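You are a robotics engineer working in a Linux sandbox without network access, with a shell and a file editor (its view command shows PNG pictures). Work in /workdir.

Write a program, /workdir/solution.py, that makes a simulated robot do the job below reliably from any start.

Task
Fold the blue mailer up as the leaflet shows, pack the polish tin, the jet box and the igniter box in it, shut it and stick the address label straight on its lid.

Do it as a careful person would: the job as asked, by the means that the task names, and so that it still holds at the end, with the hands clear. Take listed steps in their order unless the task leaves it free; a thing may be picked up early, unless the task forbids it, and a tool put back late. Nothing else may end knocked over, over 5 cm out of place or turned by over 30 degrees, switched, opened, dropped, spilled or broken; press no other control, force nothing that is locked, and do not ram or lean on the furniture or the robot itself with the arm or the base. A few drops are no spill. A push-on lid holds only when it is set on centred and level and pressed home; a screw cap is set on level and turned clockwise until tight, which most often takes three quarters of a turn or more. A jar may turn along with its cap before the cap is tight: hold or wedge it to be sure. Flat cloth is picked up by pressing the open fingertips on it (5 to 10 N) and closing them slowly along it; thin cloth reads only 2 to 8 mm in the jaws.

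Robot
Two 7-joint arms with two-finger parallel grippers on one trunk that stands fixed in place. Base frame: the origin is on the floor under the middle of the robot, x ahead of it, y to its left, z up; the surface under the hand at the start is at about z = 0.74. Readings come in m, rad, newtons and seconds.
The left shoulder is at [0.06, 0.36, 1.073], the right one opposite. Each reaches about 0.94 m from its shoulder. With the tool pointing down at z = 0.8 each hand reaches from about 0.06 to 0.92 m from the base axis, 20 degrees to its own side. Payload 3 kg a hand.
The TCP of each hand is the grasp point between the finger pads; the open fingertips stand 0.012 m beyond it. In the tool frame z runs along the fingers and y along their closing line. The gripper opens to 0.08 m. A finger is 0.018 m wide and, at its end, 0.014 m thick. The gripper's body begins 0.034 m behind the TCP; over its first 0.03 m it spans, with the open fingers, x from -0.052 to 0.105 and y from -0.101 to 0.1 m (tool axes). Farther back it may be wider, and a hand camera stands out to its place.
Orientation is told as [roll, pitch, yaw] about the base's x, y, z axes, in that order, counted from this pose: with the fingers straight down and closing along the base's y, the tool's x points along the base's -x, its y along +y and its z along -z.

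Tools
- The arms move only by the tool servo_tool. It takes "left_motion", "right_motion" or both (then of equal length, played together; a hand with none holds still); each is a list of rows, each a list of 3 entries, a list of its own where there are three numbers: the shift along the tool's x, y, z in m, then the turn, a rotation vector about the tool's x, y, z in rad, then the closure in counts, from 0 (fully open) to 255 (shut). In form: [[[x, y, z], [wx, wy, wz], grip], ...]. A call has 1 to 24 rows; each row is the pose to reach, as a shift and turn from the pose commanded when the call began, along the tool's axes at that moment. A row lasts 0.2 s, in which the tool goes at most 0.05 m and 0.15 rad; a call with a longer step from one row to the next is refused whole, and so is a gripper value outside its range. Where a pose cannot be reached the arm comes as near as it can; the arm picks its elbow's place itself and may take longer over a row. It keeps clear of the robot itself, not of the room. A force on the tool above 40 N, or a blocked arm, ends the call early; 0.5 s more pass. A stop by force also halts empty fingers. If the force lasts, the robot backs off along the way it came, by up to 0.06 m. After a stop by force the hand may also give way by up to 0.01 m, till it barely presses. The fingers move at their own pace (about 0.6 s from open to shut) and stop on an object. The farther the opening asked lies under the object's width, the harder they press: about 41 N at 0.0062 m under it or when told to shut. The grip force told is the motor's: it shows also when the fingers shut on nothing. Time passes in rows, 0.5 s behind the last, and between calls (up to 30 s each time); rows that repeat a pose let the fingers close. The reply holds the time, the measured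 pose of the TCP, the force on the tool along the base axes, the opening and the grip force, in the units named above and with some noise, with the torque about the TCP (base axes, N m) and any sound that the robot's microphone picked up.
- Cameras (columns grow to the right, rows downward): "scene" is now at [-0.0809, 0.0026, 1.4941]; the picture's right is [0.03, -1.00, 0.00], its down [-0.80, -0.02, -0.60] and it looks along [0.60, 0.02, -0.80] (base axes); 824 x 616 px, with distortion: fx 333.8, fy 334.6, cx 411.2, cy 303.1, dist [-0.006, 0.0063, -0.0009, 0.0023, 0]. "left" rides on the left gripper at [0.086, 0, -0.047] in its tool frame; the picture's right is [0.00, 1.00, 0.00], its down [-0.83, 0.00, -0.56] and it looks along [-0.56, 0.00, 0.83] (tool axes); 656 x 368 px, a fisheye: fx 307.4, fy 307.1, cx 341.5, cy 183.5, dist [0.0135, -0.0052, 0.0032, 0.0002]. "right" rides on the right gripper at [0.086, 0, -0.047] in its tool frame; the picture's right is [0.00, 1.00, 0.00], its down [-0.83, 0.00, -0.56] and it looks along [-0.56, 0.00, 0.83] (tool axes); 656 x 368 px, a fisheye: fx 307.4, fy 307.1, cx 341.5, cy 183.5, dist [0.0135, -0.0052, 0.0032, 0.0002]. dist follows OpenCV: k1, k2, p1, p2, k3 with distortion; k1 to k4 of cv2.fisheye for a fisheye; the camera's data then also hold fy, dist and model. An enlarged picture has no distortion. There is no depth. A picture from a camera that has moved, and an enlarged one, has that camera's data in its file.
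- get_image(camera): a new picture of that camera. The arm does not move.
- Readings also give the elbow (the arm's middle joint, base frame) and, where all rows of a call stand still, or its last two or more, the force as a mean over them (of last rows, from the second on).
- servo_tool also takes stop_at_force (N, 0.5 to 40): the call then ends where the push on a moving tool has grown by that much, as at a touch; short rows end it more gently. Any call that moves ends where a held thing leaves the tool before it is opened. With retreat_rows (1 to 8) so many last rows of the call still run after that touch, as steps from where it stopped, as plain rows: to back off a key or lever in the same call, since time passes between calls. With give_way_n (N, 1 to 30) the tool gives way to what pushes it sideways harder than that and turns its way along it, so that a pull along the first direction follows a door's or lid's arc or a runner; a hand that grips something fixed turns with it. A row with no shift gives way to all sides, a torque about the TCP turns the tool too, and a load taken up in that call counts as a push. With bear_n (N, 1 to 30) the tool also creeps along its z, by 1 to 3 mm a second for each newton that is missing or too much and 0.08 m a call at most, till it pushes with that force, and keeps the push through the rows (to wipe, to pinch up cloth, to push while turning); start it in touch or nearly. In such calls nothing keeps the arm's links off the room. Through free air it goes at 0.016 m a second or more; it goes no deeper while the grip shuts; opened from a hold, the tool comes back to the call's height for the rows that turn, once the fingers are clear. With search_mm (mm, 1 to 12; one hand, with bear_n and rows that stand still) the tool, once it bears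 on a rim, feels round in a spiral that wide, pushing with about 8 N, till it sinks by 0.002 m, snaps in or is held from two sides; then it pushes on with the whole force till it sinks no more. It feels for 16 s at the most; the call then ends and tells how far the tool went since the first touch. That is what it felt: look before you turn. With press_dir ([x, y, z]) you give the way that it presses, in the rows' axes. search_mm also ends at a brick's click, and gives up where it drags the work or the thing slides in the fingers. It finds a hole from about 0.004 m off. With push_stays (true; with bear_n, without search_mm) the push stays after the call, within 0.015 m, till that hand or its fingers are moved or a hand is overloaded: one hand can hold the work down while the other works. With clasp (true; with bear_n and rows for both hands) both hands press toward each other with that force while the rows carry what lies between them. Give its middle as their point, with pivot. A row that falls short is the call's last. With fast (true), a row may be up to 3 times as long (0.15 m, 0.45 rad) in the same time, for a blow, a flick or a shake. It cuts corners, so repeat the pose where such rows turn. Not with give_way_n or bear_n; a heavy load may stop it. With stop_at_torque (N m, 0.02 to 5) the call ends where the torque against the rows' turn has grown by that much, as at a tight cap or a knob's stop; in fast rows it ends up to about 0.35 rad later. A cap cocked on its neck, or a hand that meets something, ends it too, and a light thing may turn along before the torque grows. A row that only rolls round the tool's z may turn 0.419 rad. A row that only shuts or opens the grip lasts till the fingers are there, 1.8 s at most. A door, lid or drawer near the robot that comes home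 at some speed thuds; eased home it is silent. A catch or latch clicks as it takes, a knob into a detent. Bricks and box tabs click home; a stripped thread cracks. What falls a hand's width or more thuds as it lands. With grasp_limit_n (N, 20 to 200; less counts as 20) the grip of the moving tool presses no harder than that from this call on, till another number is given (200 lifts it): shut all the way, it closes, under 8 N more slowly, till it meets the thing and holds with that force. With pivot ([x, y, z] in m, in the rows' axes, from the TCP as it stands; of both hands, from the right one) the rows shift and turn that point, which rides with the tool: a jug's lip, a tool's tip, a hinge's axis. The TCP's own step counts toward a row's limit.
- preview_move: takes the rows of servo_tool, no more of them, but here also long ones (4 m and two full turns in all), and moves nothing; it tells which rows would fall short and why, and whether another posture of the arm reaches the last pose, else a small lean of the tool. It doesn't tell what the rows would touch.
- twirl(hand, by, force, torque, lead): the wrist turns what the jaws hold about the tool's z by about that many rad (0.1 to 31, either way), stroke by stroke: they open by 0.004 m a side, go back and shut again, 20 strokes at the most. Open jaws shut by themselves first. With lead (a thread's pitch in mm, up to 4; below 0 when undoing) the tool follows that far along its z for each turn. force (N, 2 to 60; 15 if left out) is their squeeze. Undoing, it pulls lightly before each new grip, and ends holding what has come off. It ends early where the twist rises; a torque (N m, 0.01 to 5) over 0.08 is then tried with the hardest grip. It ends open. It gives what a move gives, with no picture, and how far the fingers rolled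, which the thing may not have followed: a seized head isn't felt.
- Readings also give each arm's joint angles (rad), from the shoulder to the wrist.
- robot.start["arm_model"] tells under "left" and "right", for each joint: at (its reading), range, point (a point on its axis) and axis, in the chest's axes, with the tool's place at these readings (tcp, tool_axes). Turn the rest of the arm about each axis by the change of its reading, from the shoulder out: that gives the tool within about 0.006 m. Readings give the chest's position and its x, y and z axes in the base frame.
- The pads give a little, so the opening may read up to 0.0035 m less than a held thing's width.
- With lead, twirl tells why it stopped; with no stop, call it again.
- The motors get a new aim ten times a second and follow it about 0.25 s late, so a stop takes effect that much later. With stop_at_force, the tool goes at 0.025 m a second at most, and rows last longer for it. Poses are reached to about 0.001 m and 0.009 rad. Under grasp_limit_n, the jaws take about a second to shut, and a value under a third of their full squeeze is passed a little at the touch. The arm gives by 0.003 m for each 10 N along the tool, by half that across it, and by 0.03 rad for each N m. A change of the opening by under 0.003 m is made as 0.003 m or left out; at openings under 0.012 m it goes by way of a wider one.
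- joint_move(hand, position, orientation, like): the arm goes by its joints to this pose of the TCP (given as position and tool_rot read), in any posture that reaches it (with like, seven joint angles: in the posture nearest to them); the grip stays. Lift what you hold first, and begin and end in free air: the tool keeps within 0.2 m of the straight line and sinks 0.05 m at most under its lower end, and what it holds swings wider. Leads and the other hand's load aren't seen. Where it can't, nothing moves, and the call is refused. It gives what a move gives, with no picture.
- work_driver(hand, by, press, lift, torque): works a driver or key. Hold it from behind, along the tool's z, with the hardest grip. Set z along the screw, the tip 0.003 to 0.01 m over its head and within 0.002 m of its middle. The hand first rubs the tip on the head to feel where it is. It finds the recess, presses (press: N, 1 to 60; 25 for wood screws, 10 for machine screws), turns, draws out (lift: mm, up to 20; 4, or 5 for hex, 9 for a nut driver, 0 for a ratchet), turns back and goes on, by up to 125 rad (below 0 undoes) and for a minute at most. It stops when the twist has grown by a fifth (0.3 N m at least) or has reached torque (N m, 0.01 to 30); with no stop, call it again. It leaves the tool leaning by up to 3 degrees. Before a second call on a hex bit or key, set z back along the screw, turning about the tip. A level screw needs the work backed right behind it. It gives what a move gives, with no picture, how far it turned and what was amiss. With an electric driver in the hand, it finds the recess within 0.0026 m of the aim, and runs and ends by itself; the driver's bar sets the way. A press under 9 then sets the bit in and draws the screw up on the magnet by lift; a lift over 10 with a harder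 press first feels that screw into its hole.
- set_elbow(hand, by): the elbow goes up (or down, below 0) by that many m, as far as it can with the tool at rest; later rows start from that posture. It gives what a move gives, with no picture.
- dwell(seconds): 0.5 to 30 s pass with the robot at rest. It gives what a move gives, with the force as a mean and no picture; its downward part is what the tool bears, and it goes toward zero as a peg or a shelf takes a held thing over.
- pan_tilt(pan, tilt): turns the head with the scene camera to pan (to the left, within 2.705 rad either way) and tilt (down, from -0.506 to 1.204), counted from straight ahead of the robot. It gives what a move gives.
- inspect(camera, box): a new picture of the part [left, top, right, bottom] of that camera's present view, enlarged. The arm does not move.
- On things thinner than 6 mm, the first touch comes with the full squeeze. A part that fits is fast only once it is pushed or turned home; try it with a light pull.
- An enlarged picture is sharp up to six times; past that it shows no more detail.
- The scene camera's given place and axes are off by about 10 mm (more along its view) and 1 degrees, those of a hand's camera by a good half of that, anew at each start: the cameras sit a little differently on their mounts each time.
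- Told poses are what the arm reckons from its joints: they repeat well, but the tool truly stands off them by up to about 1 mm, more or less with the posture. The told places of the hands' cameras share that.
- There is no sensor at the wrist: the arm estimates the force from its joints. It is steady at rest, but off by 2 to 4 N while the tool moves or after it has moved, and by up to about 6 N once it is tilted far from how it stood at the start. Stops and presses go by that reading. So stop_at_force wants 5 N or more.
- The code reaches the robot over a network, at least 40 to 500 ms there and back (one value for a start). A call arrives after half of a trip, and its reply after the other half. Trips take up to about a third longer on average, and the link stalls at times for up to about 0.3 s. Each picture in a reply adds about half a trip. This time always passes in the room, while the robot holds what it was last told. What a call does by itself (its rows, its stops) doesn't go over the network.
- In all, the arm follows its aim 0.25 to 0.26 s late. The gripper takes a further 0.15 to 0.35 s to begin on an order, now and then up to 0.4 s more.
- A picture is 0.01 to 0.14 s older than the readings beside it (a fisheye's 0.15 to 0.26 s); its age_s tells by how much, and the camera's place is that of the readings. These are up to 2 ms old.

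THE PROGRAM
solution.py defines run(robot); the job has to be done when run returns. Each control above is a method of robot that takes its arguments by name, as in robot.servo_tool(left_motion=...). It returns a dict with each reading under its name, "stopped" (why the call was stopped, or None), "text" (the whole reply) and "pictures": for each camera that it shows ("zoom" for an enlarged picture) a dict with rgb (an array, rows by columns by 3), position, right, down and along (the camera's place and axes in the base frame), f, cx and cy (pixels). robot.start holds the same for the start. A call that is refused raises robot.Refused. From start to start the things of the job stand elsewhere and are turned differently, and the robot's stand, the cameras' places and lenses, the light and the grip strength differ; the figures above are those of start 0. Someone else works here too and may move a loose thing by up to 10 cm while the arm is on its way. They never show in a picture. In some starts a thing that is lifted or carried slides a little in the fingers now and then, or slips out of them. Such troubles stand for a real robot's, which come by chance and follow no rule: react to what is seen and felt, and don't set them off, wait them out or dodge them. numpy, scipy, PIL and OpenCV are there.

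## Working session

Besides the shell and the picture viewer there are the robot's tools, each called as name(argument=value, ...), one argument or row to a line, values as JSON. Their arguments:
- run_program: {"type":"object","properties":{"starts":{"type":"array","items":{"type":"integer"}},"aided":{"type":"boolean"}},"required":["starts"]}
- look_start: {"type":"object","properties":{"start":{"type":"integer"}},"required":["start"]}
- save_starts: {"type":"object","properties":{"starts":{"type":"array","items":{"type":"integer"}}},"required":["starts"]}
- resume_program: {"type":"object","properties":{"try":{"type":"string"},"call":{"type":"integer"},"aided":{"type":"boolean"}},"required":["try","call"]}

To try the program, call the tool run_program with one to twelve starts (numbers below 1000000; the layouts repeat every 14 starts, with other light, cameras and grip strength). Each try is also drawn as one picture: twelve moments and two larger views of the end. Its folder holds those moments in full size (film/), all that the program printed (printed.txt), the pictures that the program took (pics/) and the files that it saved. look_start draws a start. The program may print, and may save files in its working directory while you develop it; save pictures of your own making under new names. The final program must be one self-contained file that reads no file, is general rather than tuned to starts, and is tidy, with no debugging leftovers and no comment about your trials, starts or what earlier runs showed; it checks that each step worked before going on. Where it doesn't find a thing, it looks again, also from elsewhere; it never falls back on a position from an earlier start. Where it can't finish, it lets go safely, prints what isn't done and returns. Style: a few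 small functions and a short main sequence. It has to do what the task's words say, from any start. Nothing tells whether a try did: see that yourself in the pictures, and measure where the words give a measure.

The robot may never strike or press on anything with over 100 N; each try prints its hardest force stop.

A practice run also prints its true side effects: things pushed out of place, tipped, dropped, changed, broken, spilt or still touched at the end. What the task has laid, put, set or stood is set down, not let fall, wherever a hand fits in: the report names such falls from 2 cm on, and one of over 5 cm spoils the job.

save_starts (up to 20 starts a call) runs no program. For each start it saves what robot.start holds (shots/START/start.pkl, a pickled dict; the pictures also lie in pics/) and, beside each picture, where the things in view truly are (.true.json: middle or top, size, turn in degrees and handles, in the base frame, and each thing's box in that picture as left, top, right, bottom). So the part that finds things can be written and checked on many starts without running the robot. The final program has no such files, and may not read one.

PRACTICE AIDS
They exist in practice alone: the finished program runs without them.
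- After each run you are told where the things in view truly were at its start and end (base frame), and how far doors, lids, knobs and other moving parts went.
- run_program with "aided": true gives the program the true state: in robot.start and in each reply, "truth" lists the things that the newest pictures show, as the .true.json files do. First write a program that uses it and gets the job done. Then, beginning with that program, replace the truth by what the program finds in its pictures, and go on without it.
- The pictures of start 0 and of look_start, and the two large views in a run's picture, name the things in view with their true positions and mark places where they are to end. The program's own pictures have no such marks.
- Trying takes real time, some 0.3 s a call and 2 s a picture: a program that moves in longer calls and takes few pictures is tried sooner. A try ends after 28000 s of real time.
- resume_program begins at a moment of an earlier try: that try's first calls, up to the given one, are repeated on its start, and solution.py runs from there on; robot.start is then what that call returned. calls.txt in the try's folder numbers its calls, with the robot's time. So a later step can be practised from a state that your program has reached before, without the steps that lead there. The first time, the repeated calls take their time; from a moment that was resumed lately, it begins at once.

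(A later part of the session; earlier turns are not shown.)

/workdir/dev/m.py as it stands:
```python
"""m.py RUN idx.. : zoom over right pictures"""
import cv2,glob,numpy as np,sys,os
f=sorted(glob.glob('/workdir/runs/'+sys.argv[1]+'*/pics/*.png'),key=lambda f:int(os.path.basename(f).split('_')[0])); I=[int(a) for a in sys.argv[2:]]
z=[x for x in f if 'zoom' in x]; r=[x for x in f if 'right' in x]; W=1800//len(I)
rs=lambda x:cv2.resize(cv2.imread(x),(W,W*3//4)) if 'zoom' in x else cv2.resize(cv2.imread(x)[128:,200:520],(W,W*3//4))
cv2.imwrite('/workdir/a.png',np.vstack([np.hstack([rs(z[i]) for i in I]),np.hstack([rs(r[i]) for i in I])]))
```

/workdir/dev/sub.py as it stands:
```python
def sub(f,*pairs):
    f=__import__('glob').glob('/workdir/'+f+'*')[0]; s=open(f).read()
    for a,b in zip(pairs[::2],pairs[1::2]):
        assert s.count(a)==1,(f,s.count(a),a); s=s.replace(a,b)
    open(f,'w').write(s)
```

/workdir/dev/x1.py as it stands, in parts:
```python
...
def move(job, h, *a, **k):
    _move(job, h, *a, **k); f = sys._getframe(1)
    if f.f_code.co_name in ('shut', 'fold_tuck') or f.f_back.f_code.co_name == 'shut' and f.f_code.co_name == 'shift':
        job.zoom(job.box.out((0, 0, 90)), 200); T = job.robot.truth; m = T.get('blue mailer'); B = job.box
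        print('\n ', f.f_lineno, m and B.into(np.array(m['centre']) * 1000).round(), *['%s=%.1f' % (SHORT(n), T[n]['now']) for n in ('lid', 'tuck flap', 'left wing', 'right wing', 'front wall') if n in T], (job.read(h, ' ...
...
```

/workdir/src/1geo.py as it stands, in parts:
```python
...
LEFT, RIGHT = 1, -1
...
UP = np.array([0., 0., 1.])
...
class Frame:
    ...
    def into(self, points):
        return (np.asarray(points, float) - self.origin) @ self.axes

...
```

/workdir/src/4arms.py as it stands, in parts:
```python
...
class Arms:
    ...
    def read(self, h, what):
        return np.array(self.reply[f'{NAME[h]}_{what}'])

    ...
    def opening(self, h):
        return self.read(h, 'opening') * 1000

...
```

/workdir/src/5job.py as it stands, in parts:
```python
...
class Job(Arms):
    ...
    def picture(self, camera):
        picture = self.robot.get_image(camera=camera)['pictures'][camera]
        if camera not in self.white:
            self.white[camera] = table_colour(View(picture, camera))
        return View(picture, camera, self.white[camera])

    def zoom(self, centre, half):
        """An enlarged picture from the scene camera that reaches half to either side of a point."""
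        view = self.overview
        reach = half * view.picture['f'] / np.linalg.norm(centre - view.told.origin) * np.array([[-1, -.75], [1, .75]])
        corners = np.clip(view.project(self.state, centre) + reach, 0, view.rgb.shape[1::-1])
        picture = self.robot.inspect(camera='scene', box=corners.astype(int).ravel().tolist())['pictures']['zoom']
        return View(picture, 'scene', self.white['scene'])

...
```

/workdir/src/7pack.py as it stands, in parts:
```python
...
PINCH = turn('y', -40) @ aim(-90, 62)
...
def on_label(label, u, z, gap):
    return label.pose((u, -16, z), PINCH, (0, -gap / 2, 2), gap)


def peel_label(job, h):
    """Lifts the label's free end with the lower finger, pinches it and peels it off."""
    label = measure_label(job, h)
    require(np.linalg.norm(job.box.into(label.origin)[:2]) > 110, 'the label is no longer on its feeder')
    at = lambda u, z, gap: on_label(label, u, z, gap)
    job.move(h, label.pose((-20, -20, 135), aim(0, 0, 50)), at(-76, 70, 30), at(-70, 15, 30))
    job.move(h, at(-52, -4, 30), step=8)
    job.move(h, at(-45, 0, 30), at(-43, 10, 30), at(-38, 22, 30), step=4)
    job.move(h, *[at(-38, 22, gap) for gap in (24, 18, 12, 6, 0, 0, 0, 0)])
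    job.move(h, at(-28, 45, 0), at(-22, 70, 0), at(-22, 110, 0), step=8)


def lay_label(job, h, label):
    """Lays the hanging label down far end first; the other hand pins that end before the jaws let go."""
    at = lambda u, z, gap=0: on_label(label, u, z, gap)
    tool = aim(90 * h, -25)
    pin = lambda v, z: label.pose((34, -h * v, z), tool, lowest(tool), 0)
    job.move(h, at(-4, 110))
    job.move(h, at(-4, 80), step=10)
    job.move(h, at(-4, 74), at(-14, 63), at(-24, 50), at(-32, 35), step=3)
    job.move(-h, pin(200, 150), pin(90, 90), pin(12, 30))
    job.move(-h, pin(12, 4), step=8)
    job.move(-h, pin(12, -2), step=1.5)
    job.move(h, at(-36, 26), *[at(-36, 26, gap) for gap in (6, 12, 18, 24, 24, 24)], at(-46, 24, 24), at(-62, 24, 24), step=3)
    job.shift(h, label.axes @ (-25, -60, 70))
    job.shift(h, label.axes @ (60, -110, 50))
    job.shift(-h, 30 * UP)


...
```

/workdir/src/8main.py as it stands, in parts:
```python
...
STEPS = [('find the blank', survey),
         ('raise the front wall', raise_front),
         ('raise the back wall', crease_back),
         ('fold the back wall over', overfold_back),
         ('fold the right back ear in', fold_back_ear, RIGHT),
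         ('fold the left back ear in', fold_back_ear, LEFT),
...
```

View /workdir/a.png

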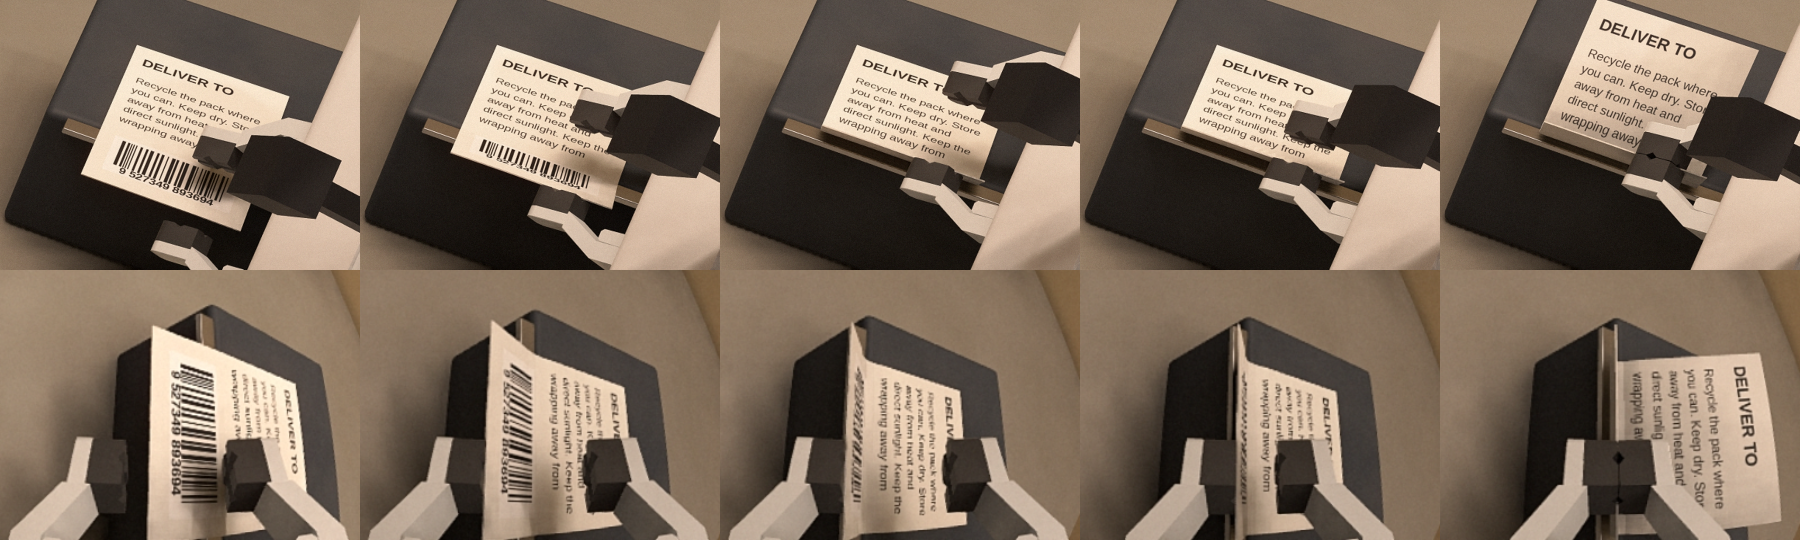

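```bash
cd /workdir && cat > dev/x3.py <<'E'
def only(job, h=RIGHT):
    p, R, _ = job.goal[h]
    axes = R @ PINCH.T
    label = Frame(np.zeros(3), axes); q = on_label(label, -52, -4, 30)[0]; label = Frame(p - q, axes)
    at = lambda u, z, gap: on_label(label, u, z, gap)
    def pr(tag):
        job.zoom(label.origin + 15 * UP, 90); job.picture('right'); T = job.robot.truth
        print('\n ', tag, 'o%.1f' % job.opening(h), [(label.into(np.array(t['centre']) * 1000).round(1), t['size']) for n, t in T.items() if 'address' in n], end='')
    job.move(h, at(-45, 0, 30), at(-43, 10, 30), at(-38, 22, 30), at(-35.5, 26, 30), step=4); pr('26')
    job.move(h, *[at(-35.5, 26, gap) for gap in (24, 18, 12, 6, 0, 0, 0, 0)]); pr('g0')
    job.move(h, at(-28, 45, 0), step=8); pr('45')
    job.move(h, at(-22, 70, 0), step=8); pr('70')
    job.move(h, at(-22, 110, 0), step=8); pr('110')
STEPS[18] = ('l', only)
E
./build resume=110_start25:18 call=335 extra=dev/x3.py
```

```text
resume 110_start25 call 335
```

resume_program(
  try="110_start25",
  call=335,
  aided=true,
)

```text
start 25: the program ran to its end; ended at 712 s after 15 calls; force stops 0; side effects: kit label is still touched; picture: runs/113_start25/film.png
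truly, at the start (base frame, m): blue mailer middle [0.519, -0.056, 0.741], turned -82.0 degrees; polish tin middle [0.514, 0.246, 0.757], turned -136.0 degrees; blue mailer inside top [0.523, -0.056, 0.743], turned -82.0 degrees; jet box middle [0.467, 0.332, 0.757], turned 118.0 degrees; igniter box middle [0.587, 0.278, 0.757], turned -93.0 degrees; address label middle [0.62, -0.429, 0.815], turned -119.0 degrees; blue mailer right wall top middle [0.543, -0.22, 0.741], turned to 0.0 degrees (shut 90.0, open 0.0); blue mailer right outer wall middle [0.538, -0.185, 0.741], turned to 0.0 degrees (shut 90.0, open 0.0); blue mailer right inner wall middle [0.547, -0.253, 0.741], turned to 0.0 degrees (shut 90.0, open 0.0); spares board middle [0.595, 0.278, 0.744], turned -89.0 degrees; blue mailer right back ear middle [0.627, -0.164, 0.741], turned to 0.0 degrees (shut 90.0, open 0.0); blue mailer right front ear middle [0.446, -0.191, 0.741], turned to -0.0 degrees (shut 90.0, open 0.0); blue mailer back wall middle [0.611, -0.043, 0.741], turned to -0.0 degrees (shut 90.0, open 0.0); blue mailer right lid wing middle [0.718, -0.139, 0.741], turned to 0.0 degrees (shut 90.0, open 0.0); blue mailer front wall middle [0.427, -0.07, 0.741], turned to 0.0 degrees (shut 90.0, open 0.0); label feeder middle [0.651, -0.446, 0.777], turned -119.0 degrees
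truly, at the end (base frame, m): blue mailer middle [0.492, 0.001, 0.741], turned -87.0 degrees; address label middle [0.625, -0.432, 0.885], turned -119.0 degrees; label feeder middle [0.651, -0.446, 0.777], turned -119.0 degrees; spares board middle [0.595, 0.278, 0.744], turned -89.0 degrees; blue mailer right wall top middle [0.497, -0.094, 0.805], turned to 89.8 degrees (shut 90.0, open 0.0); blue mailer right outer wall middle [0.497, -0.098, 0.773], turned to 89.6 degrees (shut 90.0, open 0.0); blue mailer right inner wall middle [0.497, -0.091, 0.774], turned to 89.5 degrees (shut 90.0, open 0.0); blue mailer left wall top middle [0.486, 0.096, 0.805], turned to 87.3 degrees (shut 90.0, open 0.0); blue mailer right lid wing middle [0.497, -0.081, 0.779], turned to 103.1 degrees (shut 90.0, open 0.0); blue mailer left outer wall middle [0.486, 0.099, 0.773], turned to 89.6 degrees (shut 90.0, open 0.0); blue mailer left inner wall middle [0.487, 0.092, 0.774], turned to 92.0 degrees (shut 90.0, open 0.0)
truly, parts that move: blue mailer right wall top turns from 90 (shut) to 0 (open) degrees: 0 at the start, 0 to 89.8 on the way, 89.8 at the end; blue mailer right outer wall turns from 90 (shut) to 0 (open) degrees: 0 at the start, 0 to 89.6 on the way, 89.6 at the end; blue mailer right inner wall turns from 90 (shut) to 0 (open) degrees: 0 at the start, 0 to 89.5 on the way, 89.5 at the end; blue mailer right back ear turns from 90 (shut) to 0 (open) degrees: 0 at the start, 0 to 0 on the way, 0 at the end; blue mailer right front ear turns from 90 (shut) to 0 (open) degrees: -0 at the start, -0 to -0 on the way, -0 at the end; blue mailer back wall turns from 90 (shut) to 0 (open) degrees: -0 at the start, -0 to 90.7 on the way, 90.7 at the end; blue mailer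 right lid wing turns from 90 (shut) to 0 (open) degrees: 0 at the start, 0 to 103.1 on the way, 103.1 at the end; blue mailer front wall turns from 90 (shut) to 0 (open) degrees: 0 at the start, 0 to 89.3 on the way, 89.3 at the end

 #18@335
  26 o30.2 [(array([ 6. , -0.3, 13.8]), [0.07, 0.095, 0.0])]
  g0 o0.4 [(array([ 7.4, -0.7, 12.8]), [0.07, 0.095, 0.0])]
  45 o0.4 [(array([13.2, -0.9, 22.8]), [0.07, 0.095, 0.0])]
  70 o0.2 [(array([11.8, -0.5, 35.8]), [0.07, 0.095, 0.0])]
  110 o0.2 [(array([ 6.4, -1.1, 70.8]), [0.07, 0.095, 0.0])]The mailer is folded, packed, shut and labelled.
```

```bash
cd /workdir && python3 dev/m.py 113 0 1 2 3 4 && python3 - <<'E'
exec(open('dev/sub.py').read())
sub('src/7', "at(-43, 10, 30), at(-38, 22, 30), step=4)\n    job.move(h, *[at(-38, 22, gap)", "at(-43, 10, 30), at(-38, 22, 30), at(-35.5, 26, 30), step=4)\n    job.move(h, *[at(-35.5, 26, gap)")
E
./build resume=110_start25:18
```

```text
resume 110_start25 call 329
```

View /workdir/a.png

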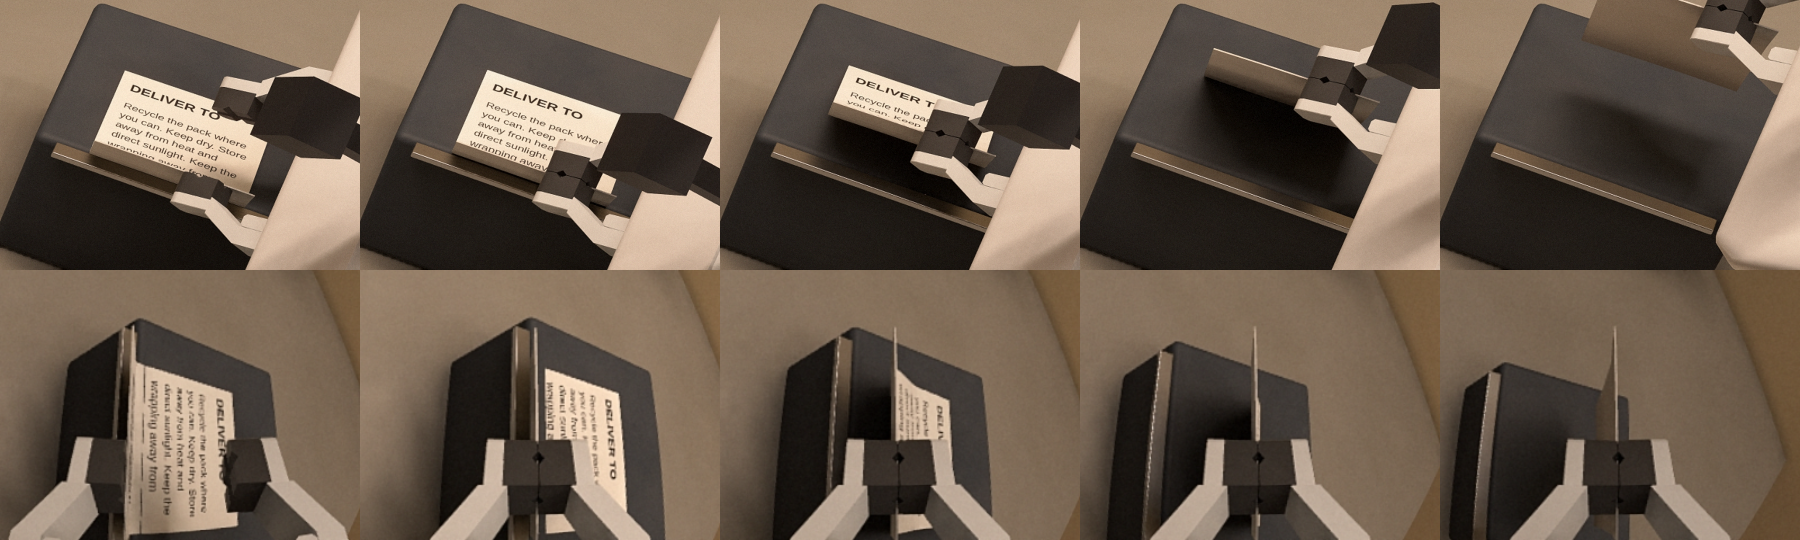

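resume_program(
  try="110_start25",
  call=329,
  aided=true,
)

```text
start 25: the program ran to its end; ended at 772 s after 47 calls; force stops 0; side effects: none; picture: runs/114_start25/film.png
truly, at the start (base frame, m): blue mailer middle [0.519, -0.056, 0.741], turned -82.0 degrees; polish tin middle [0.514, 0.246, 0.757], turned -136.0 degrees; blue mailer inside top [0.523, -0.056, 0.743], turned -82.0 degrees; jet box middle [0.467, 0.332, 0.757], turned 118.0 degrees; igniter box middle [0.587, 0.278, 0.757], turned -93.0 degrees; address label middle [0.62, -0.429, 0.815], turned -119.0 degrees; blue mailer right wall top middle [0.543, -0.22, 0.741], turned to 0.0 degrees (shut 90.0, open 0.0); blue mailer right outer wall middle [0.538, -0.185, 0.741], turned to 0.0 degrees (shut 90.0, open 0.0); blue mailer right inner wall middle [0.547, -0.253, 0.741], turned to 0.0 degrees (shut 90.0, open 0.0); spares board middle [0.595, 0.278, 0.744], turned -89.0 degrees; blue mailer right back ear middle [0.627, -0.164, 0.741], turned to 0.0 degrees (shut 90.0, open 0.0); blue mailer right front ear middle [0.446, -0.191, 0.741], turned to -0.0 degrees (shut 90.0, open 0.0); blue mailer back wall middle [0.611, -0.043, 0.741], turned to -0.0 degrees (shut 90.0, open 0.0); blue mailer right lid wing middle [0.718, -0.139, 0.741], turned to 0.0 degrees (shut 90.0, open 0.0); blue mailer front wall middle [0.427, -0.07, 0.741], turned to 0.0 degrees (shut 90.0, open 0.0); label feeder middle [0.651, -0.446, 0.777], turned -119.0 degrees
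truly, at the end (base frame, m): blue mailer middle [0.491, 0.0, 0.741], turned -87.0 degrees; polish tin middle [0.49, 0.042, 0.751], turned -104.0 degrees; blue mailer inside top [0.495, 0.001, 0.743], turned -87.0 degrees; jet box middle [0.493, -0.045, 0.751], turned -176.0 degrees; igniter box middle [0.492, -0.005, 0.751], turned 3.0 degrees; address label middle [0.498, -0.02, 0.804], turned -86.0 degrees; label feeder middle [0.651, -0.446, 0.777], turned -119.0 degrees; spares board middle [0.595, 0.278, 0.744], turned -89.0 degrees; blue mailer left wall top middle [0.486, 0.096, 0.805], turned to 87.3 degrees (shut 90.0, open 0.0); blue mailer right wall top middle [0.496, -0.095, 0.805], turned to 89.8 degrees (shut 90.0, open 0.0); blue mailer left outer wall middle [0.485, 0.099, 0.773], turned to 89.6 degrees (shut 90.0, open 0.0); blue mailer right front ear middle [0.461, -0.096, 0.772], turned to 89.5 degrees (shut 90.0, open 0.0); blue mailer right outer wall middle [0.496, -0.098, 0.773], turned to 89.6 degrees (shut 90.0, open 0.0); blue mailer left front ear middle [0.451, 0.094, 0.772], turned to 89.5 degrees (shut 90.0, open 0.0); blue mailer left inner wall middle [0.486, 0.092, 0.774], turned to 92.1 degrees (shut 90.0, open 0.0); blue mailer left lid wing middle [0.487, 0.085, 0.779], turned to 97.0 degrees (shut 90.0, open 0.0)
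truly, parts that move: blue mailer right wall top turns from 90 (shut) to 0 (open) degrees: 0 at the start, -1 to 98.6 on the way, 89.8 at the end; blue mailer right outer wall turns from 90 (shut) to 0 (open) degrees: 0 at the start, 0 to 90.4 on the way, 89.6 at the end; blue mailer right inner wall turns from 90 (shut) to 0 (open) degrees: 0 at the start, 0 to 99.4 on the way, 89.5 at the end; blue mailer right back ear turns from 90 (shut) to 0 (open) degrees: 0 at the start, -0.2 to 171.7 on the way, 89.6 at the end; blue mailer right front ear turns from 90 (shut) to 0 (open) degrees: -0 at the start, -35.8 to 170 on the way, 89.5 at the end; blue mailer back wall turns from 90 (shut) to 0 (open) degrees: -0 at the start, -0 to 91.2 on the way, 90.7 at the end; blue mailer right lid wing turns from 90 (shut) to 0 (open) degrees: 0 at the start, 0 to 172 on the way, 103.1 at the end; blue mailer front wall turns from 90 (shut) to 0 (open) degrees: 0 at the start, 0 to 150.7 on the way, 89.4 at the end

 #18@329 label [ 103. -435.   76.] -32.0 err [0.9 0.4 0.3] 0.4 (491 1 3) ; label [  5. -20.  67.] 0.2 err [-0.6  0.9  2.6] -0.4The mailer is folded, packed, shut and labelled.
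```

```bash
cd /workdir && python3 - <<'E'
exec(open('dev/sub.py').read())
sub('src/7', """    job.move(h, at(-4, 110))
    job.move(h, at(-4, 80), step=10)
    job.move(h, at(-4, 74), at(-14, 63), at(-24, 50), at(-32, 35), step=3)""", """    job.move(h, at(-8, 110))
    job.move(h, at(-8, 80), step=10)
    job.move(h, at(-8, 74), at(-18, 63), at(-28, 50), at(-36, 35), step=3)""",
"at(-36, 26), *[at(-36, 26, gap) for gap in (6, 12, 18, 24, 24, 24)], at(-46, 24, 24), at(-62, 24, 24)", "at(-40, 26), *[at(-40, 26, gap) for gap in (6, 12, 18, 24, 24, 24)], at(-50, 24, 24), at(-66, 24, 24)")
E
./build tries
```

```text
(no output)
```

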